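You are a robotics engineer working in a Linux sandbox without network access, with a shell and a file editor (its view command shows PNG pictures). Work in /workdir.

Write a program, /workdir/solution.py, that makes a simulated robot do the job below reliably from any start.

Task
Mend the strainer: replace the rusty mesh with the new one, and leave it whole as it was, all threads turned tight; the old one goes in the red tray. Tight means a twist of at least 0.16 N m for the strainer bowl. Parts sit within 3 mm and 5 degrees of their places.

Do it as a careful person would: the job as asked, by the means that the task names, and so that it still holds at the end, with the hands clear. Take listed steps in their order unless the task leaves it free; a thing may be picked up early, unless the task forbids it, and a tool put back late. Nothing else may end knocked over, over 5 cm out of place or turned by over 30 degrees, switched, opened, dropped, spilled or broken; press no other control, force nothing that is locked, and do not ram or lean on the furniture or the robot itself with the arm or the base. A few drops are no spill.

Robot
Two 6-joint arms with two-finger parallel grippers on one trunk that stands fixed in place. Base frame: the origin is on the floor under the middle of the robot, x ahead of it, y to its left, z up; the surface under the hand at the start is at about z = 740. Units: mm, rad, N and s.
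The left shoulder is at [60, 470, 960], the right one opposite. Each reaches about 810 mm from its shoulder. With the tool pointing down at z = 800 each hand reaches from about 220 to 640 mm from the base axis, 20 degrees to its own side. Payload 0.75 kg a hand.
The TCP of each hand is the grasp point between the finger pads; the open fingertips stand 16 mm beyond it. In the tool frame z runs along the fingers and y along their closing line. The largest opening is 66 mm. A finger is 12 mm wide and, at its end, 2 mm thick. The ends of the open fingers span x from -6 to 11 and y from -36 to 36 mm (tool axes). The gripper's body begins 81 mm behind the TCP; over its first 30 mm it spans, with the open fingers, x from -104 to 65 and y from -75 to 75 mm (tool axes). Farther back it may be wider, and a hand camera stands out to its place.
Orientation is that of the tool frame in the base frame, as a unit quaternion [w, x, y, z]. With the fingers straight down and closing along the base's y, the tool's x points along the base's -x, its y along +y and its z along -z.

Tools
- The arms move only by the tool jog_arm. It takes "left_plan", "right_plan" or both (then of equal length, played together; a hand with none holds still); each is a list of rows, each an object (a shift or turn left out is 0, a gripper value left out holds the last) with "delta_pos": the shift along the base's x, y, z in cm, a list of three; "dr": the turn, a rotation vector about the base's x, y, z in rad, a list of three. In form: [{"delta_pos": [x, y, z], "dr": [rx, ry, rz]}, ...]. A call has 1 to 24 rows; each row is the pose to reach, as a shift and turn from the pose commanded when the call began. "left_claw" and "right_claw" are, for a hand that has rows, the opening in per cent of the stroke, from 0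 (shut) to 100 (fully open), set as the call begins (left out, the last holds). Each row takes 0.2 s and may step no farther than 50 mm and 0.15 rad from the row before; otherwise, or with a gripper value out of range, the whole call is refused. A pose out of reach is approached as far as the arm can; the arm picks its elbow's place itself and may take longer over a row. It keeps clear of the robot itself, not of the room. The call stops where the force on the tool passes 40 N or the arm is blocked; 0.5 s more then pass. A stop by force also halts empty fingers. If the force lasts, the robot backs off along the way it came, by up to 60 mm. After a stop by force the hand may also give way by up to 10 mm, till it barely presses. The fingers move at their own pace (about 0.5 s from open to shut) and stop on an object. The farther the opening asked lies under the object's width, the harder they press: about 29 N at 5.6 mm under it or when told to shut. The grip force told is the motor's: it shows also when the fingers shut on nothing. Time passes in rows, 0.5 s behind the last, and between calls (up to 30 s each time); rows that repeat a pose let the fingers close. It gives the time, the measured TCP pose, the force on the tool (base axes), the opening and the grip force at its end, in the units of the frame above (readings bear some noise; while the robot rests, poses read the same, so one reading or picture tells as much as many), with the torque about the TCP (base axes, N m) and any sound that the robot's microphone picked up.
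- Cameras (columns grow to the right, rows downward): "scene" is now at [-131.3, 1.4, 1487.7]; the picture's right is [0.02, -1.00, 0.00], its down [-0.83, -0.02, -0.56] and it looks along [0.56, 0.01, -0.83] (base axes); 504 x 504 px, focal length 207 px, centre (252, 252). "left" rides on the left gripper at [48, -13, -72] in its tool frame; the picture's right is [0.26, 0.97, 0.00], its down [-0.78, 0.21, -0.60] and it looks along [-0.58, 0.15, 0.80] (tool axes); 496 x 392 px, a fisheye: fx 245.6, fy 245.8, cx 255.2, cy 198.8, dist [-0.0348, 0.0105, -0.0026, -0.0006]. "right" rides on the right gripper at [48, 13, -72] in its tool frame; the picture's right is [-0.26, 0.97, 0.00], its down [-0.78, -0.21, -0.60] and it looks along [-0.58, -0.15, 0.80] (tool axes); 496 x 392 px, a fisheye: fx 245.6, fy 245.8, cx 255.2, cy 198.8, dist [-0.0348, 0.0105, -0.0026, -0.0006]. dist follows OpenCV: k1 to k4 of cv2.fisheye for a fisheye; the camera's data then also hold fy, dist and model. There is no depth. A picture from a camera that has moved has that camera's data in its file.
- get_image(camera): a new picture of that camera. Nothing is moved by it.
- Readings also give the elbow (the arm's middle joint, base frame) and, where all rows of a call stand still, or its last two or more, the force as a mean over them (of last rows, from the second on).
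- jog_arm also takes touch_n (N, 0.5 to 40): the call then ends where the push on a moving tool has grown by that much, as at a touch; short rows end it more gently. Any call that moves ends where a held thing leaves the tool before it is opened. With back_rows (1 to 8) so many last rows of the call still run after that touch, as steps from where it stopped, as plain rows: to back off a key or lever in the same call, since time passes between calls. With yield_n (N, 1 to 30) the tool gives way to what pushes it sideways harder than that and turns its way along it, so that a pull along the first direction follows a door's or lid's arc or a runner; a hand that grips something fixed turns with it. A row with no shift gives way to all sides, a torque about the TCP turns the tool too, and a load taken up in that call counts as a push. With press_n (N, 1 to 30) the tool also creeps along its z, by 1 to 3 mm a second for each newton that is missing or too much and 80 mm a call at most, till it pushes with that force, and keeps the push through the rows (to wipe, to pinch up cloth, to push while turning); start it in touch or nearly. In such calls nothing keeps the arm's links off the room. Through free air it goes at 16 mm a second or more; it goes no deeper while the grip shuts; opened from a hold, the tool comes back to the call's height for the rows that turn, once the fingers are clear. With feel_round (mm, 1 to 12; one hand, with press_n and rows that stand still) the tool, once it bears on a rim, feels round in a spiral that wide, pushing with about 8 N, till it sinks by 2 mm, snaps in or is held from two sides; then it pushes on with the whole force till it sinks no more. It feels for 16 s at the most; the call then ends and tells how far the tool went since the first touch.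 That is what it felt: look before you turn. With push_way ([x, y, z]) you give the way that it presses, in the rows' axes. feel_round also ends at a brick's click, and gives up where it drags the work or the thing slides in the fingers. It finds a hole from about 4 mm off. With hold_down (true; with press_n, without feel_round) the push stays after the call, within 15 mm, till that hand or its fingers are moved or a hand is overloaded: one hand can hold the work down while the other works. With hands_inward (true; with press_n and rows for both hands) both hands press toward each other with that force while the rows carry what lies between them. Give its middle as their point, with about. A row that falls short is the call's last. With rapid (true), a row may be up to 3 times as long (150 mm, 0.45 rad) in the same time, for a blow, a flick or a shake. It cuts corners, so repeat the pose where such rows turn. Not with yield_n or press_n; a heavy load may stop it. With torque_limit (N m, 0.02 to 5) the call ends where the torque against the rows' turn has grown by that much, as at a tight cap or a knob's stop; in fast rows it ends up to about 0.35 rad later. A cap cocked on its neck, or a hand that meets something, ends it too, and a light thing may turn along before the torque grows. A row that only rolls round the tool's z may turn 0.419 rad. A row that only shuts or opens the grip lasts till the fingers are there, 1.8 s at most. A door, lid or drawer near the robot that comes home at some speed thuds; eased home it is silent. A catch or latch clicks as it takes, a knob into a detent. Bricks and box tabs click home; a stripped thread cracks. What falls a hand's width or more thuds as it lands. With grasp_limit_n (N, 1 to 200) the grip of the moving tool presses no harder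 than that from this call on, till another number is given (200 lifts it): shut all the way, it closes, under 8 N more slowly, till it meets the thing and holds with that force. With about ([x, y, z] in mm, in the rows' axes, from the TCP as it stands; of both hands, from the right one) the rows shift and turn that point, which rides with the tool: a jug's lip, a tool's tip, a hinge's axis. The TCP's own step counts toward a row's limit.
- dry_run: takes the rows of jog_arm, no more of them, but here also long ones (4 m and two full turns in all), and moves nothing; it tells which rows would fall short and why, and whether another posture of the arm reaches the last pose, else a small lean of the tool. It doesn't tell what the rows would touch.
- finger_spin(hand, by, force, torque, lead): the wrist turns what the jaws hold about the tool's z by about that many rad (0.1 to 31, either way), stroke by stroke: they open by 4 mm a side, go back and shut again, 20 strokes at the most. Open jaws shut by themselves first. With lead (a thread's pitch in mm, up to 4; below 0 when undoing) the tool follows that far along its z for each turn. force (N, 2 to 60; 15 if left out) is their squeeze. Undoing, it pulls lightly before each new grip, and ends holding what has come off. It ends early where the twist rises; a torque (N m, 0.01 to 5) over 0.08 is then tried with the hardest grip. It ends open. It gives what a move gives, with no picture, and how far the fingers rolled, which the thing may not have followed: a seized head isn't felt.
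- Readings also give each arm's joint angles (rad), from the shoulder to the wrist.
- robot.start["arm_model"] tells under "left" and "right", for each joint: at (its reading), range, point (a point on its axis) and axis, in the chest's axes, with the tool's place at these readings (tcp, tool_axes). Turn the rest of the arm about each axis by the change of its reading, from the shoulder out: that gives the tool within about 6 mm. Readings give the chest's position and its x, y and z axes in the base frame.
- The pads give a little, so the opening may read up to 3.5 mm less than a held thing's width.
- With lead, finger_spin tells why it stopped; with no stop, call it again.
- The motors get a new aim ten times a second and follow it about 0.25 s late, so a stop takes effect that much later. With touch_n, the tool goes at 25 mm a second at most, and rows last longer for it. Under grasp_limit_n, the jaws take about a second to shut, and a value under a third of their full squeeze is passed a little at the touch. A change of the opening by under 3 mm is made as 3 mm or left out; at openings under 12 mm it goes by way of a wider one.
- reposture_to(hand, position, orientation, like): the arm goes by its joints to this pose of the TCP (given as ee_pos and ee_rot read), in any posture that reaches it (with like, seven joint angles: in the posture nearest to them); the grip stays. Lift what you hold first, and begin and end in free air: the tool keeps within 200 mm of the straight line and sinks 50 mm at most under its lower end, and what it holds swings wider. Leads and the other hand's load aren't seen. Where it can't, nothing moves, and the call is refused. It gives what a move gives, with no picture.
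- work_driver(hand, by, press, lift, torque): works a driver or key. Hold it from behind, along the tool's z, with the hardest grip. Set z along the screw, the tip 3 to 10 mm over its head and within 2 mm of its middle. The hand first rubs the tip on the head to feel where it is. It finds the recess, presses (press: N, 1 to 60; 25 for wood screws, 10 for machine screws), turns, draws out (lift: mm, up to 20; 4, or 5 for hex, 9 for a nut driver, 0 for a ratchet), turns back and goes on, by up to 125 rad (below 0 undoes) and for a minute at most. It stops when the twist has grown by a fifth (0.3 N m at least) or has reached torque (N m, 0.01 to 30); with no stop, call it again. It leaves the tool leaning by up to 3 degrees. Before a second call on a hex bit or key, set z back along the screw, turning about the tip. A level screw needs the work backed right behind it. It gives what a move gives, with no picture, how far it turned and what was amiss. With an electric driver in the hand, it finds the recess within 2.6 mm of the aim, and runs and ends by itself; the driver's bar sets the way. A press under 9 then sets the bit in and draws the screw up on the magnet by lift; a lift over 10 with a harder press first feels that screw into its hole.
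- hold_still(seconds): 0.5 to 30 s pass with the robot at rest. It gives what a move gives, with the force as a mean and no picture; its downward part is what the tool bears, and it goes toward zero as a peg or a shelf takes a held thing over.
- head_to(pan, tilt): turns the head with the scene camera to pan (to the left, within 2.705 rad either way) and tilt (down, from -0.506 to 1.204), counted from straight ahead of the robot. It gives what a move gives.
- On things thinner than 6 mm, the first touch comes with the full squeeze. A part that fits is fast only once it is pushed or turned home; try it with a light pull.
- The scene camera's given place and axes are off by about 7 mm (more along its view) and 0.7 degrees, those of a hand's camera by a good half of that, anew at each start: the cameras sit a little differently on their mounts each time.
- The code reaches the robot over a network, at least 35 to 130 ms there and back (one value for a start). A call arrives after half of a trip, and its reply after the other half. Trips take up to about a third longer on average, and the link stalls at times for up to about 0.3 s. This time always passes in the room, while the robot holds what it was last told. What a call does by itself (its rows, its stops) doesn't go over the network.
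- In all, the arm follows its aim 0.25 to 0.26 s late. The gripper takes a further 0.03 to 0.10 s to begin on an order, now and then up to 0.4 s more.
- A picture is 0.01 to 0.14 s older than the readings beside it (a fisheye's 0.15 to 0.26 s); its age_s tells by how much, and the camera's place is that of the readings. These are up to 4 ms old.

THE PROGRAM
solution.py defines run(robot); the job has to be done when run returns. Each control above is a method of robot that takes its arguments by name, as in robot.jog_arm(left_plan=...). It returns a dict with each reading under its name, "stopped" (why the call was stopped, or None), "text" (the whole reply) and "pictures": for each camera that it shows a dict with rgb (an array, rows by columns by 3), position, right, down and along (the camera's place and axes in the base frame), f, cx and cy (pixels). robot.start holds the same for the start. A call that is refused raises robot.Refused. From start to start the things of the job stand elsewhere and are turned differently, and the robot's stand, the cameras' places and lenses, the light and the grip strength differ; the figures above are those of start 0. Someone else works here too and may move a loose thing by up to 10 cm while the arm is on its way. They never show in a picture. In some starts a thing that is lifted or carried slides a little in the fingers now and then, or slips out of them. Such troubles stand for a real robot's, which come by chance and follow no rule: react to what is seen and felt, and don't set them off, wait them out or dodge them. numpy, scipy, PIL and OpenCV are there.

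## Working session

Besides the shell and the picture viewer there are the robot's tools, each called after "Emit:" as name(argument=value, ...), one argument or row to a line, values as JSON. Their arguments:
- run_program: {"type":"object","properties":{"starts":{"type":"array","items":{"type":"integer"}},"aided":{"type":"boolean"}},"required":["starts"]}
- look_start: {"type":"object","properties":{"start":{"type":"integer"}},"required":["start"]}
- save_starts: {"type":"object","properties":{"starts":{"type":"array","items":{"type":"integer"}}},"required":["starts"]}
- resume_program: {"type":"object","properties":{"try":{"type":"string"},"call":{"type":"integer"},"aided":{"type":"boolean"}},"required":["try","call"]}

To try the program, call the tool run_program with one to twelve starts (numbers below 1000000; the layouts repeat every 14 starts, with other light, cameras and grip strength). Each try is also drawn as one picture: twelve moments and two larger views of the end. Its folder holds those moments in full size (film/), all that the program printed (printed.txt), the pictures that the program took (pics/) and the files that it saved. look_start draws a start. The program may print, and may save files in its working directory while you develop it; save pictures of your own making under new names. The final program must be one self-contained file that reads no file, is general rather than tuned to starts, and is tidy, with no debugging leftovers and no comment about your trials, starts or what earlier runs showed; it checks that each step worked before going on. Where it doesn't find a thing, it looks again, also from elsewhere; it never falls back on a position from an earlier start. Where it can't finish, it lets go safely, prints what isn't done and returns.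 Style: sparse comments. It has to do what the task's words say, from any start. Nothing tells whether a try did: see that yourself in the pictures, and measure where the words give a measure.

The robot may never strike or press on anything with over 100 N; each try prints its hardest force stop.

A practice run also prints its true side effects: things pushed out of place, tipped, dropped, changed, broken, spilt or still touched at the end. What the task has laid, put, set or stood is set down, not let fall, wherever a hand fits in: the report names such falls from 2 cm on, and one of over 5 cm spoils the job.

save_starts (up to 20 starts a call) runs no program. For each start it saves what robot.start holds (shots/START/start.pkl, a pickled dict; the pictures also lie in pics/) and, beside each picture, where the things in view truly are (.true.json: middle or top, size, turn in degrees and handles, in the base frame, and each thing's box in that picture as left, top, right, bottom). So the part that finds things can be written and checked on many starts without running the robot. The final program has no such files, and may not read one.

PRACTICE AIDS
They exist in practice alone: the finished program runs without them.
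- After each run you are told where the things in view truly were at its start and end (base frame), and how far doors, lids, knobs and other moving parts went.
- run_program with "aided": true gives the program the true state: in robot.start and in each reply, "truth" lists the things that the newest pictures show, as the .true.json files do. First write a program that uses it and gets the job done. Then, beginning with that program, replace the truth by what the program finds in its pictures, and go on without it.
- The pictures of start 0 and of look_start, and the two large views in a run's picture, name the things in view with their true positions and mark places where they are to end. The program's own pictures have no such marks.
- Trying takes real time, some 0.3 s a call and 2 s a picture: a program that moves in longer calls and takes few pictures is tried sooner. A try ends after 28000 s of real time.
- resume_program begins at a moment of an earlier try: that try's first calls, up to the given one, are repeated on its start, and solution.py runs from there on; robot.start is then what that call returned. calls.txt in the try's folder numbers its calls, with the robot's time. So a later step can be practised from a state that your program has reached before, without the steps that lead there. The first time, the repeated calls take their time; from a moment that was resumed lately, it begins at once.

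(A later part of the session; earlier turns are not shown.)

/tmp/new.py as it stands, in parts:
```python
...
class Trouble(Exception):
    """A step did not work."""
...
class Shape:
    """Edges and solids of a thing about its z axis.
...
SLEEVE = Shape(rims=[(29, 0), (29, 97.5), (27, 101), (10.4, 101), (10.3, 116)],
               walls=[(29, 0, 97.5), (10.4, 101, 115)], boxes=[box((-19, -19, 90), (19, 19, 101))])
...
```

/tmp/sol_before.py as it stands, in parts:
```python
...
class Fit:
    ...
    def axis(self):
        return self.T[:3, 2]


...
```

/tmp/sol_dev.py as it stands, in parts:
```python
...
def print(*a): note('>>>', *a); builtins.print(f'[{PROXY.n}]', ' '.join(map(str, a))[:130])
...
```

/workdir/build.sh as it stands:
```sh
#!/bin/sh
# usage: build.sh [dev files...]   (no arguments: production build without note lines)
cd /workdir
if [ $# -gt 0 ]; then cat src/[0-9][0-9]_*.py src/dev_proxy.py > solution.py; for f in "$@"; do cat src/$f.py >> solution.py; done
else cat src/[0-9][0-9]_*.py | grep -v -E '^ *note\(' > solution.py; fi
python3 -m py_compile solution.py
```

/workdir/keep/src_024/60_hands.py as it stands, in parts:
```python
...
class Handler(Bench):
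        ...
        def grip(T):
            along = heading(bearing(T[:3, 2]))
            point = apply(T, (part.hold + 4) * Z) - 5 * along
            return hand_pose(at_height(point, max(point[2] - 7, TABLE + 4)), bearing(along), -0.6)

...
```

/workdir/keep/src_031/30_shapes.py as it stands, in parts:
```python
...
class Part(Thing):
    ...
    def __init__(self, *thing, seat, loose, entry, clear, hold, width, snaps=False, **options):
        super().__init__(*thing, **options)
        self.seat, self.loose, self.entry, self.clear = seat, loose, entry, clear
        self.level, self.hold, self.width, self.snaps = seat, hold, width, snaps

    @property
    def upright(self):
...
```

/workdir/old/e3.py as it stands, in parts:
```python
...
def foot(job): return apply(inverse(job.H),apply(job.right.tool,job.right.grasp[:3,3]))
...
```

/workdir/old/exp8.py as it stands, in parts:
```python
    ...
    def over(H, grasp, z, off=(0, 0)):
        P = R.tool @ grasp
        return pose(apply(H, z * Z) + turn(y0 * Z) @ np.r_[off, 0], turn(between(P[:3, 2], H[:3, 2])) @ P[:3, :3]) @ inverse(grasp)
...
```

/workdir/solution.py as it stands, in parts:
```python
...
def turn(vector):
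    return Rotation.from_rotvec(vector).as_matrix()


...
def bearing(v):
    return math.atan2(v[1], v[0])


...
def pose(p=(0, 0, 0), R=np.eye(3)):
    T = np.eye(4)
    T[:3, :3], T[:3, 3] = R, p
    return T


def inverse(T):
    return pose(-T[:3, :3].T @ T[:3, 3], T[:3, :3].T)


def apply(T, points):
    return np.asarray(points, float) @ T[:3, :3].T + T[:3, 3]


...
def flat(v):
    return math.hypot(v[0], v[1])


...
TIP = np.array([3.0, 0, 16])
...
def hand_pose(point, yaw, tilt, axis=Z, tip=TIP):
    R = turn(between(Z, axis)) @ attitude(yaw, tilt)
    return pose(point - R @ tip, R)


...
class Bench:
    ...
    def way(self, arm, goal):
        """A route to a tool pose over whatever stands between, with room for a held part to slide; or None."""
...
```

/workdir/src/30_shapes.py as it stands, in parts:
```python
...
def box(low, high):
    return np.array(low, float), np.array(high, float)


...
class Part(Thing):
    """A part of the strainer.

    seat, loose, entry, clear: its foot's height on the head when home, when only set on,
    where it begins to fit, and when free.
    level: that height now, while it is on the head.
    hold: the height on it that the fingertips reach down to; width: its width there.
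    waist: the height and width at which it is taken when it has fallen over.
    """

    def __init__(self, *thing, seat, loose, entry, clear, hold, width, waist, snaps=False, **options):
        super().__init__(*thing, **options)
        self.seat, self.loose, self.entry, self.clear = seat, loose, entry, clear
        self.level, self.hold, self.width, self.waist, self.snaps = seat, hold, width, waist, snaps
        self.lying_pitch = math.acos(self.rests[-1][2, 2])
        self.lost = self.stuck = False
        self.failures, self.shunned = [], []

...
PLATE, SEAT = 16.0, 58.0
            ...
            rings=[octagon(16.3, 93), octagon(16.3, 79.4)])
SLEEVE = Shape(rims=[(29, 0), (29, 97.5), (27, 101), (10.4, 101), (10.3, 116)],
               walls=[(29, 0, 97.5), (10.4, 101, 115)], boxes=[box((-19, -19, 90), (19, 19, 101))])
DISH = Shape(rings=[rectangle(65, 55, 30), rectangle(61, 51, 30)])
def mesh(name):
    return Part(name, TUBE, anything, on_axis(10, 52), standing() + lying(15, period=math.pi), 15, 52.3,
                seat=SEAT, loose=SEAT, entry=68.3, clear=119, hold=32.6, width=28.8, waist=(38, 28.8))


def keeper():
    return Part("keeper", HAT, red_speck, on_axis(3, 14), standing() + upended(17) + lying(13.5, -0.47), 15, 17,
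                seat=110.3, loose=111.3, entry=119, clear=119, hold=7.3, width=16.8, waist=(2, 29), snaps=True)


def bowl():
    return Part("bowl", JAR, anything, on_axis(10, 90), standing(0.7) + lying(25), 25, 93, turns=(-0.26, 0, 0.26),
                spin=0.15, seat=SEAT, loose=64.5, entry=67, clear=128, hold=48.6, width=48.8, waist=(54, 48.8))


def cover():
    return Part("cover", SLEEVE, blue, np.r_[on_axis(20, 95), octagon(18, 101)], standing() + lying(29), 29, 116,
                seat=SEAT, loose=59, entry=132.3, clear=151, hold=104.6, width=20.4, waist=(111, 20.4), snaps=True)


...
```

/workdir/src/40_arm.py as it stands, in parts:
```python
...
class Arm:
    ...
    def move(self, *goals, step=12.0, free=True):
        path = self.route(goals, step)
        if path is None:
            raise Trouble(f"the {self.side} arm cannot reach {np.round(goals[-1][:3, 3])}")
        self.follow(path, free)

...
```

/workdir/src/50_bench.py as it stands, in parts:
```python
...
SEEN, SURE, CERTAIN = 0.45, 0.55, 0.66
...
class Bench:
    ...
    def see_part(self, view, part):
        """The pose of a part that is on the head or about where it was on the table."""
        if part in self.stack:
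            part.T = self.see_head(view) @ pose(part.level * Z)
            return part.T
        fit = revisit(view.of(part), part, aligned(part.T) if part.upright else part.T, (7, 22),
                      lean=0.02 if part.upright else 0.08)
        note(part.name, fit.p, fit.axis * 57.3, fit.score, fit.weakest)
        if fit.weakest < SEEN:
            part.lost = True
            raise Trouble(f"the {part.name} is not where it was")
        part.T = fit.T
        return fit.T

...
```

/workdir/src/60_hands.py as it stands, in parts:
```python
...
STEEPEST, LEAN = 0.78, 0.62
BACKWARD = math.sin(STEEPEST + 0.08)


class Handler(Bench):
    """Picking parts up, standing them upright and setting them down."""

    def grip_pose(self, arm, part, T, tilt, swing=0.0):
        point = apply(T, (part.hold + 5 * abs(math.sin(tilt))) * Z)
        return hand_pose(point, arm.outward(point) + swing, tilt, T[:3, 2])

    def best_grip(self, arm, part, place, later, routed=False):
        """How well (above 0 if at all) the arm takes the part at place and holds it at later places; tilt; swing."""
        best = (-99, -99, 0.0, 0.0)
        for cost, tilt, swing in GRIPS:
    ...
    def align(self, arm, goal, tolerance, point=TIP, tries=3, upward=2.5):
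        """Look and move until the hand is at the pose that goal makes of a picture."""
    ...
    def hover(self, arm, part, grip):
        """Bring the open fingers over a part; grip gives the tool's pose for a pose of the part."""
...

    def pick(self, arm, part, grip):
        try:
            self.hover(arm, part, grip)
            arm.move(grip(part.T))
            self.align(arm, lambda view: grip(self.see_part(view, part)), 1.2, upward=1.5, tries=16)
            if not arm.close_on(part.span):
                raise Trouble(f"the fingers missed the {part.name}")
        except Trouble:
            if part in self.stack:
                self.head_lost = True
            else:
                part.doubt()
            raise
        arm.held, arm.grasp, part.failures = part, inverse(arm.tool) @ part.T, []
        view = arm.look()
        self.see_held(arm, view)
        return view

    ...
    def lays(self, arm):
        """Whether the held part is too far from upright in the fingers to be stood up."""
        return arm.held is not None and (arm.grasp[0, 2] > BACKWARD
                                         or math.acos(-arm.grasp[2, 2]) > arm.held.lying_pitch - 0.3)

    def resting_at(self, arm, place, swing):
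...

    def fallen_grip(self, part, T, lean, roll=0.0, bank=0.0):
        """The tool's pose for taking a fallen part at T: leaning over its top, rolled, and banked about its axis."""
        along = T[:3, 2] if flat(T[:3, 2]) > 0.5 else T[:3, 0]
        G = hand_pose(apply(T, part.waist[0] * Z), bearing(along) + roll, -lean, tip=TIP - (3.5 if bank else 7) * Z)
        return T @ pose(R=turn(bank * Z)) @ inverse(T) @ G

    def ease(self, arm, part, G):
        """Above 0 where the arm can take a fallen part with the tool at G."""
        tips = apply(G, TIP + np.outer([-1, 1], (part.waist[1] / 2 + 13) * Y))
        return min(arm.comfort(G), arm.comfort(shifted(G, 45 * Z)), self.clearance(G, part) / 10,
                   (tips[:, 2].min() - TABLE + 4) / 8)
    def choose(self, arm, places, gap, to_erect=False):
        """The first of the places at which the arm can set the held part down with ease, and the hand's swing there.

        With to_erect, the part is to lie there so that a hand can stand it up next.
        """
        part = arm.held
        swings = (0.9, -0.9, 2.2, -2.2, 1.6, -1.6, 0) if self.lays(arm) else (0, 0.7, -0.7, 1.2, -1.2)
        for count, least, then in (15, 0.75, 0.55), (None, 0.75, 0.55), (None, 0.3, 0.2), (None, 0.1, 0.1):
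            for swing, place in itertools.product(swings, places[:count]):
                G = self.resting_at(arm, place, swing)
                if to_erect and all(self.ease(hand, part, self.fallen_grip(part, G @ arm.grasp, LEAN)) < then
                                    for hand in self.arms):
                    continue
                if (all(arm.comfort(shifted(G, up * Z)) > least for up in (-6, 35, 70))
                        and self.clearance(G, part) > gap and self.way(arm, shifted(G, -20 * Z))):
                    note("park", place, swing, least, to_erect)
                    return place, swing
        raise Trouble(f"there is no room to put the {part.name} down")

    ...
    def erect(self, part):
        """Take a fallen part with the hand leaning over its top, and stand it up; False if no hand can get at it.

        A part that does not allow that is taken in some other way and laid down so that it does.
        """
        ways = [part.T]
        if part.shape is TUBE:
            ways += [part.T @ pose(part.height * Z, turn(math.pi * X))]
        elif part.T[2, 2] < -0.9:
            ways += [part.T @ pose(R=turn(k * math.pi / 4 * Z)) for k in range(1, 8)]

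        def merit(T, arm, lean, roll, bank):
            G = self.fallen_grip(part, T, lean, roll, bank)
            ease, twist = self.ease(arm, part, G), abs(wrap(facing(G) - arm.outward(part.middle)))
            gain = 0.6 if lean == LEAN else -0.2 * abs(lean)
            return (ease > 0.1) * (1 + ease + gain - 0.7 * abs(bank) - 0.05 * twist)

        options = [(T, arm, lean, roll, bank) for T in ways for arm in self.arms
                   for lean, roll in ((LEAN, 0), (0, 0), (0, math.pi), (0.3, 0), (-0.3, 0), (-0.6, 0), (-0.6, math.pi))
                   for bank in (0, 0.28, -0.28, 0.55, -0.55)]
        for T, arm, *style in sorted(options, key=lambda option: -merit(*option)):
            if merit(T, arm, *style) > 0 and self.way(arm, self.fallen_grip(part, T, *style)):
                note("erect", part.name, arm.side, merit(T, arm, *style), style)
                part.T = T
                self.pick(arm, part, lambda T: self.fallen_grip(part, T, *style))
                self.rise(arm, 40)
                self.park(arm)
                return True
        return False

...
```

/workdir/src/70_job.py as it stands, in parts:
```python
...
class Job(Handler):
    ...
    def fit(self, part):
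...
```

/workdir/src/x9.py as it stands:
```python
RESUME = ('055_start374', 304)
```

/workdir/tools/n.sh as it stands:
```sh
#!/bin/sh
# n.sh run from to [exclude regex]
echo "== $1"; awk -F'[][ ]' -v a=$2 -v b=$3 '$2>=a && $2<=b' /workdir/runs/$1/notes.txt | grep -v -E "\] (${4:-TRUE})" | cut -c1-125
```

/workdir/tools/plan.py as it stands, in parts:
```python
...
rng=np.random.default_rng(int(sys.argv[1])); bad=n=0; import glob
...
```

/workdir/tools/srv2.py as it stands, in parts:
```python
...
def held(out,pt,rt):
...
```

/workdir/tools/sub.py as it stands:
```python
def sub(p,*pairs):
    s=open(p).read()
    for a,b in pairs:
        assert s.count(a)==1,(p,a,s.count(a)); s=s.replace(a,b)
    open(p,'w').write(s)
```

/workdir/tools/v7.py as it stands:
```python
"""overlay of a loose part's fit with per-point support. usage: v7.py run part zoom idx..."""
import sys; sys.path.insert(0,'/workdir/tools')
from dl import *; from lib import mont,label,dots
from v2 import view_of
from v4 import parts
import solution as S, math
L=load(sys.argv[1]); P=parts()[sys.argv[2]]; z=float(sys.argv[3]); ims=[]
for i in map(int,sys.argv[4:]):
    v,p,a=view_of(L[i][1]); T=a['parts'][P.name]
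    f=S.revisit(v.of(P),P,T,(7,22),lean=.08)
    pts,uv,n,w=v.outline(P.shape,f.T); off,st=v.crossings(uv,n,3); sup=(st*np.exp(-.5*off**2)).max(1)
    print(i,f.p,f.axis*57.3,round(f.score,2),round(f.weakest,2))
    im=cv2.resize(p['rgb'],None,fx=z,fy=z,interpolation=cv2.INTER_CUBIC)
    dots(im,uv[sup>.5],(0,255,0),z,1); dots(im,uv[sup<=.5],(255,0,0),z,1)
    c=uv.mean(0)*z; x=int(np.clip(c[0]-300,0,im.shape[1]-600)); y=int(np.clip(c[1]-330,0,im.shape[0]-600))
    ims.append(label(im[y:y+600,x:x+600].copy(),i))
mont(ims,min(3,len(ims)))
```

```bash
cd /workdir
cat tools/plan2.py; cat tools/sub.py; cat src/x3.py src/x4.py src/x10.py src/x11.py; cat tools/v3.py
```

```text
"""offline: one part falls / is moved anywhere near; then the whole rebuild is planned (no vision, ideal moves)"""
import sys; sys.path.insert(0,'/workdir/tools')
src=open('/workdir/tools/plan.py').read().split("rng=np.random")[0]; exec(src)
import glob, multiprocessing as mp
RUNS=['035_start198','041_start339']+['046_start%d'%k for k in (340,341,342,343,345,346,348,349,350,351)]+['035_start204','035_start207','055_start374','055_start366']
def case(a):
    run,seed=a; rng=np.random.default_rng([seed,int(run[-3:])])
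    cks=sorted(int(f.split('_')[-1][:-4]) for f in glob.glob(f'/workdir/runs/{run}/ck_*'))
    j=job_at(run,cks[8]); order=[j.new,j.keeper,j.bowl,j.cover]; part=order[rng.choice(4,p=[.15,.15,.35,.35] if seed<100 else [.4,.4,.1,.1])]; up=rng.random()<(.2 if seed<100 else 1); p0=part.T[:3,3]
    if not up: p0=p0+rng.random()*(j.H[:3,3]-p0)
    for _ in range(300):
        p=S.at_height(p0,740)+(rng.uniform(60,100) if up else rng.uniform(30,190))*S.heading(rng.uniform(-3.14,3.14))
        T=S.pose(R=S.turn(rng.uniform(-3,3)*S.Z))@part.rests[0 if up else -1]; part.T=S.shifted(T,S.at_height(p-S.apply(T,part.height/2*S.Z),0))
        pts=S.apply(part.T,S.on_axis(0,part.height)); g=np.clip(np.rint((p-j.ground.CORNER)[:2]/5).astype(int),0,[135,279])
        if pts[:,0].min()>max(175,j.ground.front-45) and j.ground.open_at(p[None])[0] and (j.ground.depth[g[0],g[1]]>50 or p[1]>100) and all(np.hypot(*(pts-c)[:,:2].T).min()>r+part.radius-4 for c,r,_ in j.obstacles(part)): break
    LOG.clear(); T0=part.T; r=''
    for q in order:
        LOG.append(q.name[:3])
        try:
            j.make_handy(q); j.pick_upright(j.right,q,j.head_places(q)); j.rise(j.right,30); j.travel(j.right,j.holding_at(j.right,S.apply(j.H,(q.clear+20)*S.Z))); j.right.held=None; j.stack.append(q)
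        except S.Trouble as e: r=' XX '+str(e)[:50]; break
    return run,seed,part.name,np.round(p[:2]),np.round(T0[:3,2],1),list(LOG),r
if __name__=='__main__':
    if sys.argv[1][0]=='0' and '_' in sys.argv[1]:
        real=job_at
        def job_at(*a):
            j=real(*a); S.note=lambda *a: print(*[np.round(x,2) if isinstance(x,(float,np.ndarray)) else x for x in a]); print([(p.name,np.round(p.middle[:2])) for p in j.loose_parts()],j.H[:2,3],j.ground.front); return j
        print(case((sys.argv[1],int(sys.argv[2])))); sys.exit()
    with mp.Pool(int(sys.argv[3]) if len(sys.argv)>3 else 2) as P:
        bad=n=moves=0
        for o in P.imap(case,[(r,s) for r in RUNS for s in range(int(sys.argv[1]),int(sys.argv[2]))]):
            n+=1; bad+=bool(o[-1]); moves+=len(o[5])-8
            if o[-1] or len(o[5])>11: print(*o[:5],','.join(o[5]),o[6],flush=True)
        print(bad,n,moves)
def sub(p,*pairs):
    s=open(p).read()
    for a,b in pairs:
        assert s.count(a)==1,(p,a,s.count(a)); s=s.replace(a,b)
    open(p,'w').write(s)
def body(job):
    steps = job.steps()
    rng = np.random.default_rng(int(abs(job.link.readings['right_ee_pos'][0]) * 10))
    plain, todo = job.set_down, [['cover', 'keeper'], ['bowl', 'rusty mesh'], ['bowl', 'keeper'], ['cover', 'rusty mesh']][rng.integers(4)]
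    def set_down(arm, place, swing=0.0):
        part = arm.held
        if part.name not in todo: return plain(arm, place, swing)
        todo.remove(part.name)
        if part is job.old: place, swing = job.choose(arm, job.places(part, arm), 12)
        G = job.holding_at(arm, place + 45 * Z, swing=swing); job.travel(arm, G)
        for _ in range(20):
            way = heading(rng.uniform(-math.pi, math.pi)); K = pose(G[:3, 3], turn(0.65 * way) @ G[:3, :3])
            if arm.route([K]) and job.clearance(K, part) > 10: arm.move(K); break
        arm.grip(arm.STROKE); job.rise(arm, 60); arm.grip(0); arm.look(); note('INJECT drop', part.name); tr(part.name)
        arm.grasp = shifted(arm.grasp, 60 * Z)
        raise Trouble('INJECTED DROP')
    Job.set_down = lambda s, *a: set_down(*a)
    for k in range(getattr(job, 'done', 0), len(steps)):
        job.done = k; name = steps[k][0]
        if 'tray' in name and rng.random() < 0.5:
            d = 80 * heading(rng.uniform(-1.8, 1.8)); job.tray.T = shifted(job.tray.T, d); note('INJECT tray', d)
        mark(name)
        if not job.attempt(*steps[k]): job.give_up(); print('NOT DONE', name); return
    job.done = len(steps); mark('end')
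def body(job):
    steps = job.steps()
    rng = np.random.default_rng(int(abs(job.link.readings['right_ee_pos'][0]) * 10) + int(np.asarray(FIRST['right_ft_force']).sum() * 10) + 100)
    plain, left, seen = Bench.go, [3], set()
    def go(s, arm, goal):
        path = s.way(arm, goal)
        key = (job.done, arm.held and arm.held.name)
        if not arm.held or not path or len(path) < 7 or not left[0] or key in seen: return plain(s, arm, goal)
        seen.add(key)
        if rng.random() > 0.42: return plain(s, arm, goal)
        left[0] -= 1; k = rng.integers(2, len(path) - 2)
        arm.follow(path[:k], False); note('INJECT slip', arm.held.name, (arm.tool @ arm.grasp)[:3, 3])
        arm.send([arm.hung(q) for q in path[k:k + 2]], **{arm.side + '_claw': 100.0}); arm.grip(0); job.link.call('hold_still', seconds=3); job.link.picture('scene'); tr(arm.held.name)
        raise Stopped('INJECTED SLIP')
    Bench.go = go
    for k in range(getattr(job, 'done', 0), len(steps)):
        job.done = k; name = steps[k][0]; mark(name)
        if not job.attempt(*steps[k]): job.give_up(); print('NOT DONE', name); return
    job.done = len(steps); mark('end')
RESUME = ('052_start353', 174)
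plain_body = body
def body(job):
    job.link.readings.update({k: v for k, v in PROXY._r.start.items() if k != 'pictures'})
    job.link.call('hold_still', seconds=0.5)
    for a in job.arms: a.aim = a.hung(a.q)
    d = at_height(job.H[:3, 3] - [392, -11, 0], 0)
    job.stack = []
    for part, xy in ((job.new, (289, 80)), (job.keeper, (514, -270)), (job.bowl, (511, -134)), (job.old, (353, -344)), (job.cover, (238, 12))):
        part.T = pose(np.r_[xy, TABLE + 4 * (part is job.old)] + d)
    job.cover.lost = True; job.locate(job.cover); job.done = 8
    plain_body(job)
plain_body = body
def body(job):
    job.link.readings.update({k: v for k, v in PROXY._r.start.items() if k != 'pictures'})
    steps = job.steps(); name, step = steps[job.done]; first = [1]
    def once():
        if first: first.pop(); raise Trouble('forced')
        step()
    steps[job.done] = name, once; Job.steps = lambda job: steps
    plain_body(job)
import sys,time,glob,json; sys.path.insert(0,'/workdir/tools')
from dl import *
import solution as S
for d in sorted(glob.glob('/workdir/shots/*'),key=lambda d:int(d.split('/')[-1])):
    st=pickle.load(open(d+'/start.pkl','rb')); v=S.View(st['pictures']['scene'])
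    T={t['name']:t for t in json.load(open(glob.glob(d+'/pics/*scene.true.json')[0]))['things']} if 0 else None
    fits=[S.search(v,th,lambda p:(np.abs(p[:,0]-420)<280)&(np.abs(p[:,1])<600)) for th in (S.head([S.cover()]),S.tray())]
    g=S.Ground(v,[(fits[0].p,104),(fits[1].p,85)])
    print(d.split('/')[-1],*['%s %.2f'%(f.p.round(),f.score) for f in fits],g.front)
```

```bash
cd /workdir && python3 - <<'E'
import sys; sys.path.insert(0,'tools')
from sub import sub
sub('src/30_shapes.py',
('''SLEEVE = Shape(rims=[(29, 0), (29, 97.5), (27, 101), (10.4, 101), (10.3, 116)],
               walls=[(29, 0, 97.5), (10.4, 101, 115)], boxes=[box((-19, -19, 90), (19, 19, 101))])''',
'''SLEEVE = Shape(rims=[(28.8, 0), (28.8, 97), (27.1, 101), (10.05, 101), (10.05, 116.7)],
               walls=[(28.8, 0, 97), (27.1, 97, 101), (10.05, 101, 116.7)])'''),
('waist=(111, 20.4)','waist=(112, 20.4)'))
sub('src/50_bench.py',('''        if fit.weakest < SEEN:
            part.lost''','''        if fit.score + fit.weakest < 2 * SEEN:
            part.lost'''))
sub('src/60_hands.py',
('''        return arm.held is not None and (arm.grasp[0, 2] > BACKWARD
                                         or math.acos(-arm.grasp[2, 2]) > arm.held.lying_pitch - 0.3)
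''','''        if arm.held is None:
            return False
        tipping = math.atan2(2 * arm.held.radius, arm.held.height)
        return arm.grasp[0, 2] > BACKWARD or math.acos(-arm.grasp[2, 2]) > STEEPEST + 0.7 * tipping
'''),
('''        options = [(T, arm, lean, roll, bank) for T in ways for arm in self.arms
                   for lean, roll in ((LEAN, 0), (0, 0), (0, math.pi), (0.3, 0), (-0.3, 0), (-0.6, 0), (-0.6, math.pi))
''','''        options = [(T, arm, lean, roll, bank) for T in ways for arm in self.arms
                   for lean, roll in OVER_TOP + OVER_FOOT * (part is not self.cover or bool(__import__("os").environ.get("ALL")))
'''),
('BACKWARD = math.sin','''OVER_TOP = [(LEAN, 0), (0.3, 0), (0, 0), (-0.3, math.pi), (-0.6, math.pi)]
OVER_FOOT = [(-0.3, 0), (-0.6, 0), (0, math.pi)]
BACKWARD = math.sin'''))
sub('tools/plan2.py',('p=[.15,.15,.35,.35] if seed<100 else [.4,.4,.1,.1])]; up=rng.random()<(.2 if seed<100 else 1)','p=[.15,.15,.35,.35] if seed<100 else [.4,.4,.1,.1] if seed<200 else [0,0,0,1] if seed<300 else [0,0,1,0])]; up=rng.random()<(.2 if seed<100 else 1 if seed<200 else 0)'))
E
./build.sh none; export OMP_NUM_THREADS=1; (time python3 tools/plan2.py 200 210 1 > /tmp/a.txt) 2>&1 & ALL=1 python3 tools/plan2.py 200 210 1 > /tmp/b.txt; wait; grep -c XX /tmp/a.txt /tmp/b.txt; grep XX /tmp/a.txt | cut -c1-120; tail -qn1 /tmp/a.txt /tmp/b.txt; grep -h "erect keeper" -A45 runs/0[4-6]*/notes.txt runs/03[4-7]*/notes.txt | grep "erect keeper\|held" | head -40
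```

```text
real	5m26.243s
user	5m24.340s
sys	0m0.091s
/tmp/a.txt:15
/tmp/b.txt:1
041_start339 205 cover [551. -36.] [1.  0.1 0. ] new,r16,kee,r16,bow,r16,cov  XX the cover cannot be brought within the 
041_start339 209 cover [571.  72.] [ 0.8 -0.6  0. ] new,r16,kee,r16,bow,r16,cov  XX the cover cannot be brought within t
046_start340 202 cover [ 611. -408.] [1.  0.1 0. ] new,r12,kee,r12,bow,r16,cov  XX the cover cannot be brought within th
046_start341 203 cover [277.   8.] [-1.  -0.2  0. ] new,r16,kee,r16,bow,r16,cov  XX the cover cannot be brought within t
046_start341 204 cover [310. -36.] [-1.  -0.2  0. ] new,r16,kee,r16,bow,r16,cov  XX the cover cannot be brought within t
046_start342 200 cover [582. -90.] [0.6 0.8 0. ] new,r4,kee,r16,bow,r16,cov  XX the cover cannot be brought within the r
046_start342 208 cover [ 577. -195.] [-0.4  0.9  0. ] new,r4,kee,r16,bow,r16,cov  XX the cover cannot be brought within 
046_start345 208 cover [ 588. -150.] [0.6 0.8 0. ] new,r16,kee,r16,bow,r16,cov  XX the cover cannot be brought within th
046_start348 206 cover [ 511. -100.] [1.  0.2 0. ] new,r28,kee,r16,bow,r12,cov  XX the cover cannot be brought within th
046_start350 206 cover [595. -41.] [0.8 0.6 0. ] new,r16,kee,r16,bow,r16,cov  XX the cover cannot be brought within the 
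046_start351 201 cover [510. -17.] [1.  0.1 0. ] new,r16,kee,r16,bow,r16,cov  XX the cover cannot be brought within the 
046_start351 207 cover [ 610. -291.] [1.  0.3 0. ] new,r16,kee,r16,bow,r16,cov  XX the cover cannot be brought within th
035_start204 201 cover [ 556. -191.] [1.  0.2 0. ] new,r12,kee,r16,bow,r16,cov  XX the cover cannot be brought within th
035_start207 207 cover [240. 150.] [-0.9  0.4  0. ] new,r16,kee,r16,bow,r16,cov  XX the cover cannot be brought within t
055_start374 203 cover [ 295. -210.] [-1.   0.1  0. ] new,r16,kee,r8,bow,r16,cov  XX the cover cannot be brought within 
15 160 202
1 160 245
[239 396s] erect keeper right 0.998 0 3.14
[247 406s] held [ 1.5 -0.4  6.5] [50.5 -0.1 27.1] 0.787
[250 415s] held [1.4 0.3 4.1] [47.5 -1.2 32. ] 0.792
[267 445s] erect keeper left 0.946 0 3.14
[283 462s] held [ 2.5  0.6 14.8] [49.4 -2.4 28.9] 0.861
[287 474s] held [ 2.7  1.1 13.8] [49.3 -1.9 29.2] 0.745
[303 498s] erect keeper left 1.51 0.62 0
[318 517s] held [6.2 0.3 8.7] [-56.8   0.6  -7.5] 0.755
[322 527s] held [6.1 0.4 8.9] [-56.8   0.8  -7.4] 0.788
[347 560s] held [ 4.7 -0.1 23.8] [ -3.1   1.  -57.2] 0.608
[351 568s] held [ 5.1 -0.1 24.5] [ -8.5   0.2 -56.7] 0.724
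[353 570s] held [ 5.1 -0.1 24.4] [ -8.6   0.5 -56.7] 0.687
[355 572s] held [ 5.8  0.  24.3] [-12.5  -0.9 -55.9] 0.726
```

```bash
cd /workdir && python3 - <<'E'
import sys; sys.path.insert(0,'tools')
from sub import sub
sub('src/30_shapes.py',
('''    waist: the height and width at which it is taken when it has fallen over.
''','''    waists: the height and width at which it is taken when it has fallen over:
    the first by a hand that leans over its top, the last by one that leans over its foot.
'''),
('width, waist, snaps=False','width, waists, snaps=False'),
('''        self.level, self.hold, self.width, self.waist, self.snaps = seat, hold, width, waist, snaps
''','''        self.level, self.hold, self.width, self.snaps = seat, hold, width, snaps
        self.waists, self.waist = waists, waists[0]
'''),
('waist=(38, 28.8)','waists=[(38, 28.8)]'),('waist=(2, 29)','waists=[(2, 29)]'),('waist=(54, 48.8)','waists=[(54, 48.8)]'),
('''                seat=SEAT, loose=59, entry=132.3, clear=151, hold=104.6, width=20.4, waist=(112, 20.4), snaps=True)''',
'''                seat=SEAT, loose=59, entry=132.3, clear=151, hold=104.6, width=20.4, waists=[(112, 20.4), (42, 56.5)],
                snaps=True)'''))
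sub('src/60_hands.py',
('STEEPEST + 0.7 * tipping','STEEPEST + 0.75 * tipping'),
('''    def fallen_grip(self, part, T, lean, roll=0.0, bank=0.0):
        """The tool's pose for taking a fallen part at T: leaning over its top, rolled, and banked about its axis."""
        along = T[:3, 2] if flat(T[:3, 2]) > 0.5 else T[:3, 0]
        G = hand_pose(apply(T, part.waist[0] * Z), bearing(along) + roll, -lean, tip=TIP - (3.5 if bank else 7) * Z)
        return T @ pose(R=turn(bank * Z)) @ inverse(T) @ G

    def ease(self, arm, part, G):
        """Above 0 where the arm can take a fallen part with the tool at G."""
        tips = apply(G, TIP + np.outer([-1, 1], (part.waist[1] / 2 + 13) * Y))
''','''    def ease(self, arm, part, G, waist):
        """Above 0 where the arm can take a fallen part by this waist with the tool at G."""
        tips = apply(G, TIP + np.outer([-1, 1], (waist[1] / 2 + 13) * Y))
'''),
('''

class Handler(Bench):''','''

def fallen_grip(T, waist, lean, roll=0.0, bank=0.0):
    """The tool's pose for taking a fallen part at T: leaning over its top, rolled, and banked about its axis."""
    along = T[:3, 2] if flat(T[:3, 2]) > 0.5 else T[:3, 0]
    G = hand_pose(apply(T, waist[0] * Z), bearing(along) + roll, -lean, tip=TIP - (3.5 if bank else 7) * Z)
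    return T @ pose(R=turn(bank * Z)) @ inverse(T) @ G


class Handler(Bench):'''),
('''        part = arm.held
        swings =''','''        part, waist = arm.held, arm.held.waists[0]
        swings ='''),
('self.ease(hand, part, self.fallen_grip(part, G @ arm.grasp, LEAN))','self.ease(hand, part, fallen_grip(G @ arm.grasp, waist, LEAN), waist)'),
('''        def merit(T, arm, lean, roll, bank):
            G = self.fallen_grip(part, T, lean, roll, bank)
            ease, twist = self.ease(arm, part, G), ''','''        def merit(T, arm, waist, lean, roll, bank):
            G = fallen_grip(T, waist, lean, roll, bank)
            ease, twist = self.ease(arm, part, G, waist), '''),
('''        options = [(T, arm, lean, roll, bank) for T in ways for arm in self.arms
                   for lean, roll in OVER_TOP + OVER_FOOT * (part is not self.cover or bool(__import__("os").environ.get("ALL")))
''','''        options = [(T, arm, waist, lean, roll, bank) for T in ways for arm in self.arms
                   for waist, leans in ((part.waists[0], OVER_TOP), (part.waists[-1], OVER_FOOT)) for lean, roll in leans
'''),
('self.way(arm, self.fallen_grip(part, T, *style))','self.way(arm, fallen_grip(T, *style))'),
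('''                part.T = T
                self.pick(arm, part, lambda T: self.fallen_grip(part, T, *style))''','''                part.T, part.waist = T, style[0]
                self.pick(arm, part, lambda T: fallen_grip(T, *style))'''))
E
grep -n "waist\|fallen_grip" src/[1-7]*.py tools/plan.py | cut -c1-150; echo "RESUME = ('061_start401', 444)" > src/x9.py; ./build.sh none x9; awk 'length>120' solution.py | head -3
```

```text
src/30_shapes.py:52:    waists: the height and width at which it is taken when it has fallen over:
src/30_shapes.py:56:    def __init__(self, *thing, seat, loose, entry, clear, hold, width, waists, snaps=False, **options):
src/30_shapes.py:60:        self.waists, self.waist = waists, waists[0]
src/30_shapes.py:76:        return self.width if self.upright else self.waist[1]
src/30_shapes.py:104:                seat=SEAT, loose=SEAT, entry=68.3, clear=119, hold=32.6, width=28.8, waists=[(38, 28.8)])
src/30_shapes.py:109:                seat=110.3, loose=111.3, entry=119, clear=119, hold=7.3, width=16.8, waists=[(2, 29)], snaps=True)
src/30_shapes.py:114:                spin=0.15, seat=SEAT, loose=64.5, entry=67, clear=128, hold=48.6, width=48.8, waists=[(54, 48.8)])
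src/30_shapes.py:119:                seat=SEAT, loose=59, entry=132.3, clear=151, hold=104.6, width=20.4, waists=[(112, 20.4), (42, 56.5)],
src/60_hands.py:13:def fallen_grip(T, waist, lean, roll=0.0, bank=0.0):
src/60_hands.py:16:    G = hand_pose(apply(T, waist[0] * Z), bearing(along) + roll, -lean, tip=TIP - (3.5 if bank else 7) * Z)
src/60_hands.py:192:    def ease(self, arm, part, G, waist):
src/60_hands.py:193:        """Above 0 where the arm can take a fallen part by this waist with the tool at G."""
src/60_hands.py:194:        tips = apply(G, TIP + np.outer([-1, 1], (waist[1] / 2 + 13) * Y))
src/60_hands.py:203:        part, waist = arm.held, arm.held.waists[0]
src/60_hands.py:208:                if to_erect and all(self.ease(hand, part, fallen_grip(G @ arm.grasp, waist, LEAN), waist) < then
src/60_hands.py:241:        def merit(T, arm, waist, lean, roll, bank):
src/60_hands.py:242:            G = fallen_grip(T, waist, lean, roll, bank)
src/60_hands.py:243:            ease, twist = self.ease(arm, part, G, waist), abs(wrap(facing(G) - arm.outward(part.middle)))
src/60_hands.py:247:        options = [(T, arm, waist, lean, roll, bank) for T in ways for arm in self.arms
src/60_hands.py:248:                   for waist, leans in ((part.waists[0], OVER_TOP), (part.waists[-1], OVER_FOOT)) for lean, roll in leans
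src/60_hands.py:251:            if merit(T, arm, *style) > 0 and self.way(arm, fallen_grip(T, *style)):
src/60_hands.py:253:                part.T, part.waist = T, style[0]
src/60_hands.py:254:                self.pick(arm, part, lambda T: fallen_grip(T, *style))
                   for waist, leans in ((part.waists[0], OVER_TOP), (part.waists[-1], OVER_FOOT)) for lean, roll in leans
        r = dict(r); r['pictures'] = {k: {**p, 'rgb': cv2.imencode('.png', np.asarray(p['rgb']))[1]} for k, p in (r.get('pictures') or {}).items()}
                p['_arm'] = dict(tool=a.tool, mount=a.mount, width=a.width, grasp=a.grasp, held=a.held and a.held.name, H=JOB.H, stack=[x.name for x in JOB.stack], parts={x.name: x.T for x in JOB.parts}, side=kw['camera'])
```

```bash
cd /workdir && python3 - <<'E'
import sys; sys.path.insert(0,'tools')
from sub import sub
sub('src/60_hands.py',
('''        options = [(T, arm, waist, lean, roll, bank) for T in ways for arm in self.arms
                   for waist, leans in ((part.waists[0], OVER_TOP), (part.waists[-1], OVER_FOOT)) for lean, roll in leans
''','''        styles = [(part.waists[0], *lean) for lean in OVER_TOP] + [(part.waists[-1], *lean) for lean in OVER_FOOT]
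        options = [(T, arm, *style, bank) for T in ways for arm in self.arms for style in styles
'''),
('''    def pick(self, arm, part, grip):
        try:
            self.hover(arm, part, grip)
            arm.move(grip(part.T))
            self.align(arm, lambda view: grip(self.see_part(view, part)), 1.2, upward=1.5, tries=16)
''','''    def pick(self, arm, part, grip):
        def goal(view):
            self.see_part(view, part)
            if flat(part.middle - place) > 20:
                raise Trouble(f"the {part.name} moves away from the fingers")
            return grip(part.T)

        try:
            self.hover(arm, part, grip)
            place = part.middle
            arm.move(grip(part.T))
            self.align(arm, goal, 1.2, upward=1.5, tries=16)
'''))
E
./build.sh none x9; python3 -c "import solution"
```

```text
(no output)
```

Emit:
resume_program(
  try="061_start401",
  call=444,
)

```text
start 401: the program ran to its end; ended at 763 s after 93 calls; force stops 0; side effects: none; picture: runs/062_start401/film.png
truly, at the start (base frame, mm): strainer head middle [443.0, -48.0, 799.0], turned -118.0 degrees; new mesh middle [411.0, 213.0, 774.0], turned 141.0 degrees; strainer cover middle [443.0, -48.0, 856.0], turned -118.0 degrees; scrap top [453.0, -400.0, 744.0], turned -103.0 degrees; strainer board middle [524.0, 196.0, 744.0], turned -91.0 degrees; red tray middle [453.0, -400.0, 755.0], turned -103.0 degrees
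truly, at the end (base frame, mm): strainer head middle [443.0, -49.0, 799.0], turned -119.0 degrees; new mesh middle [443.0, -49.0, 824.0], turned 97.0 degrees; strainer cover middle [443.0, -49.0, 856.0], turned 35.0 degrees; rusty mesh middle [452.0, -401.0, 770.0], turned -156.0 degrees; scrap top [453.0, -400.0, 744.0], turned -103.0 degrees; red tray middle [453.0, -400.0, 755.0], turned -103.0 degrees; strainer board middle [524.0, 196.0, 744.0], turned -91.0 degrees; purple towel middle [661.0, 468.0, 768.0], its own corners [[627.0, 507.0, 775.0], [599.0, 437.0, 803.0], [750.0, 412.0, 786.0], [752.0, 532.0, 757.0]], 19% lying open; green linen box middle [660.0, 470.0, 775.0], turned -90.0 degrees
```

```bash
cd /workdir && tools/n.sh 062_start401 444 540; python3 - <<'E'
import glob,cv2,numpy as np
pics=sorted(p for p in glob.glob('/workdir/runs/062_start401/pics/*.png') if '/000_' not in p)
print(len(pics),pics[:3])
E
```

```text
== 062_start401
[444 639s] ===== pressing on the cover
[444 639s] erect cover right 1.9 ((42 56.5) -0.3 0 0)
[447 643s] cover [ 543.2 -204.7  768.2] [10.1 56.4  0. ] 0.809 0.735
[447 643s] align [-4.2 -0.9 -8.2] 0.812
[449 645s] cover [ 543.1 -204.7  768.6] [10.1 56.4 -0. ] 0.802 0.747
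[449 645s] align [-0.9 -0.3 -0.9] 0.271
[451 648s] cover [ 542.3 -204.9  768.6] [10.1 56.4  0.4] 0.738 0.725
[451 648s] align [-1.1 -0.1 -0. ] 0.0988
[453 650s] gripped 55.4
[454 650s] held [43.1  0.1 -3.6] [-54.7  -0.2  17.2] 0.798
[455 652s] park [ 370. -220.  740.] -0.9 0.75 True
[458 659s] held [43.   0.2 -3.2] [-54.7  -0.3  17. ] 0.815
[459 661s] down 18 0.772
[460 663s] down 9 1.45
[461 664s] down 0 3.42
[465 670s] cover [ 316.9 -203.   771.2] [ 56.  -12.2  -0.4] 0.738 0.622
[465 670s] erect cover right 2.56 ((112 20.4) 0.62 0 0)
[468 675s] cover [ 316.4 -202.5  768.5] [ 55.7 -13.2   0. ] 0.709 0.602
[468 675s] align [ -3.2  -1.9 -10.9] 1.18
[470 677s] cover [ 316.  -202.7  768.7] [ 55.8 -13.2  -0.1] 0.698 0.61
[470 677s] align [-0.6 -1.  -0.5] 0.352
[472 679s] cover [ 315.4 -202.6  769.4] [ 55.8 -13.2  -0.1] 0.642 0.57
[472 679s] align [-2.1 -1.1 -0.7] 0.379
[474 681s] cover [ 315.  -203.1  768.7] [ 55.8 -13.2   0.4] 0.632 0.553
[474 681s] align [0.5 0.3 2.1] 0.0361
[476 682s] cover [ 315.1 -202.8  769.4] [ 55.8 -13.1  -0. ] 0.626 0.556
[476 682s] align [0.6 1.  0.7] 0.273
[478 684s] gripped 20.2
[479 684s] held [93.2  0.4 75.5] [-46.2  -0.3 -33.9] 0.655
[480 687s] park [ 550. -180.  740.] 0.7 0.75 False
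[483 694s] held [93.3  0.3 75.7] [-46.2  -0.2 -33.9] 0.653
[484 697s] down 18 1.77
[485 698s] down 9 1.99
[486 700s] down 0 1.87
[487 702s] down -3 1.39
[488 703s] down -6 4.2
[492 707s] cover [ 547.5 -184.8  739. ] [ 0.6  0.  57.3] 0.762 0.743
[492 707s] grip cover 1 0.28 0
[495 712s] cover [ 549.7 -183.   739.7] [ 0.1  0.4 57.3] 0.775 0.745
[495 712s] align [  1.8   0.7 -10.8] 0.96
[497 714s] cover [ 548.9 -182.8  740.1] [ 0.   0.3 57.3] 0.72 0.686
[497 714s] align [-0.9 -0.3 -1.2] 0.375
[499 716s] gripped 20.2
[500 716s] held [ 33.1   1.3 118.5] [-15.8  -0.7 -55.1] 0.715
[504 724s] held [ 32.9   1.3 118.5] [-15.7  -0.7 -55.1] 0.743
[504 724s] head [434.3 -41.7 737.6] [-0.2  0.6 57.3] 0.792 0.731
[504 724s] rel cover [ -2.1  -1.9 161.6]
[504 724s] align [-0.7  2.8  1.4] 0.58
[506 726s] held [ 33.    1.3 118.6] [-15.8  -0.7 -55.1] 0.762
[506 726s] head [434.1 -41.5 736.7] [-0.4  0.4 57.3] 0.81 0.787
[506 726s] rel cover [  0.9  -1.1 167.9]
[506 726s] align [-1.4 -0.3 -4.9] 0.26
[508 728s] held [ 32.9   1.2 118.5] [-15.7  -0.6 -55.1] 0.739
[508 728s] head [434.6 -41.8 736.7] [-0.4  0.3 57.3] 0.771 0.739
[508 728s] rel cover [  0.6  -1.1 159. ]
[508 728s] align [-1.3  0.   4. ] 0.39
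[510 730s] held [ 33.1   1.2 118.5] [-15.8  -0.6 -55.1] 0.732
[510 730s] head [434.5 -41.9 736.7] [-0.3  0.5 57.3] 0.769 0.688
[510 730s] rel cover [ -1.7   0.2 161.4]
[510 730s] align [1.  1.4 1.6] 0.213
[512 732s] held [ 33.1   1.2 118.6] [-15.8  -0.6 -55.1] 0.75
[512 732s] head [434.1 -42.1 736.5] [-0.2  0.4 57.3] 0.758 0.646
[512 732s] rel cover [  0.5  -1.4 140.5]
[512 732s] align [-1.5  0.1 -3.2] 0.423
[514 734s] held [ 33.1   1.2 118.6] [-15.8  -0.6 -55.1] 0.757
[514 734s] head [434.2 -42.4 736.9] [-0.3  0.5 57.3] 0.744 0.64
[514 734s] rel cover [  1.3  -1.  136.9]
[514 734s] align [-1.5 -0.7  0.4] 0.406
[516 735s] held [ 33.1   1.1 118.6] [-15.8  -0.6 -55.1] 0.75
[516 735s] head [433.9 -42.  736.6] [-0.3  0.5 57.3] 0.776 0.685
[516 735s] rel cover [ -0.2   0.5 138.9]
[516 735s] align [ 0.6 -0.  -1.6] 0.28
[517 737s] work 126.3 0 128.1
[518 737s] held [ 33.    1.1 118.5] [-15.7  -0.6 -55.1] 0.729
[518 737s] head [433.9 -42.2 736.7] [-0.2  0.3 57.3] 0.751 0.664
[518 737s] rel cover [ -0.    0.4 128. ]
[519 739s] work 117.3 0 120.1
[520 739s] held [ 33.    0.9 118.5] [-15.8  -0.5 -55.1] 0.735
[520 739s] head [433.5 -41.9 737. ] [-0.2  0.4 57.3] 0.723 0.646
[520 739s] rel cover [  0.3  -0.1 119.8]
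[521 743s] work 56 0 62.4
[522 743s] held [ 35.6   1.  117.8] [-17.1  -0.5 -54.7] 0.745
[522 743s] head [432.9 -41.8 737.8] [-0.4  0.4 57.3] 0.706 0.571
[522 743s] rel cover [-1.6 -0.3 61.6]
[523 744s] press 5 61.4
[524 745s] press 7.5 61.1
[525 746s] press 10 61.1
[526 748s] !! {'heard': 'snap'}
[526 748s] press 12.5 60.2
[530 752s] stack 0.755 0.475
[530 752s] head [432.5 -43.  740.1] [-0.2  0.3 57.3] 0.755 0.714
[530 752s] ===== checking the work
[533 755s] stack 0.748 0.576
[533 755s] head [434.1 -42.4 739.5] [-0.4  0.2 57.3] 0.748 0.686
[536 761s] rusty mesh [ 441.8 -396.9  747.2] [-0.2  0.5 57.3] 0.723 0.659
[536 761s] tray [ 442.6 -396.   739.7] 0.522 0.488 1
[537 763s] ===== end
31 ['/workdir/runs/062_start401/pics/487_right.png', '/workdir/runs/062_start401/pics/490_right.png', '/workdir/runs/062_start401/pics/492_right.png']
```

```bash
cd /workdir && sed -i 's/(42, 56.5)/(42, 56)/' src/30_shapes.py && ./build.sh none x4 && OMP_NUM_THREADS=1 python3 tools/v3.py && mkdir -p keep/src_063 && cp src/*.py keep/src_063/
```

```text
0 [ 437. -107.  734.] 0.79 [ 413. -332.  738.] 0.75 275.0
1 [ 513. -155.  742.] 0.86 [ 412. -398.  736.] 0.76 290.0
2 [ 378. -103.  741.] 0.84 [ 367. -337.  739.] 0.76 225.0
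3 [395. -30. 732.] 0.80 [ 349. -356.  737.] 0.74 235.0
4 [371. -91. 738.] 0.85 [ 249. -322.  738.] 0.75 210.0
5 [ 364. -156.  738.] 0.78 [ 402. -371.  742.] 0.72 235.0
6 [ 440. -100.  738.] 0.80 [ 288. -310.  740.] 0.73 230.0
7 [496. -71. 737.] 0.86 [ 381. -365.  742.] 0.76 235.0
8 [368. -46. 740.] 0.78 [ 373. -300.  743.] 0.70 225.0
9 [428. -47. 734.] 0.83 [ 434. -389.  740.] 0.73 265.0
10 [367. -21. 736.] 0.81 [ 403. -371.  740.] 0.75 225.0
11 [393. -61. 739.] 0.83 [ 292. -340.  739.] 0.67 225.0
12 [299. -22. 738.] 0.84 [ 306. -352.  742.] 0.76 225.0
13 [ 508. -125.  735.] 0.85 [ 475. -412.  738.] 0.76 285.0
14 [450. -98. 736.] 0.75 [ 431. -338.  742.] 0.74 290.0
15 [ 487. -148.  737.] 0.78 [ 404. -394.  737.] 0.75 270.0
16 [ 403. -100.  735.] 0.83 [ 391. -343.  738.] 0.74 250.0
17 [403.  -4. 735.] 0.83 [ 359. -334.  739.] 0.76 240.0
21 [512. -56. 736.] 0.84 [ 396. -348.  742.] 0.77 250.0
31 [384. -10. 736.] 0.82 [ 339. -339.  740.] 0.76 215.0
45 [379.   8. 731.] 0.82 [ 330. -314.  739.] 0.76 220.0
1003 [453. -48. 738.] 0.82 [ 456. -390.  742.] 0.72 290.0
1004 [381. -23. 740.] 0.82 [ 426. -373.  737.] 0.76 245.0
1005 [402. -70. 739.] 0.82 [ 299. -347.  739.] 0.74 240.0
1006 [304. -32. 731.] 0.75 [ 308. -357.  738.] 0.76 225.0
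1007 [ 499. -136.  740.] 0.83 [ 467. -426.  739.] 0.75 280.0
1008 [441. -96. 739.] 0.77 [ 421. -326.  738.] 0.74 280.0
1009 [ 494. -147.  738.] 0.84 [ 412. -397.  739.] 0.75 275.0
1010 [380. -99. 735.] 0.82 [ 364. -328.  738.] 0.73 225.0
1011 [391. -15. 740.] 0.81 [ 348. -347.  737.] 0.76 230.0
```

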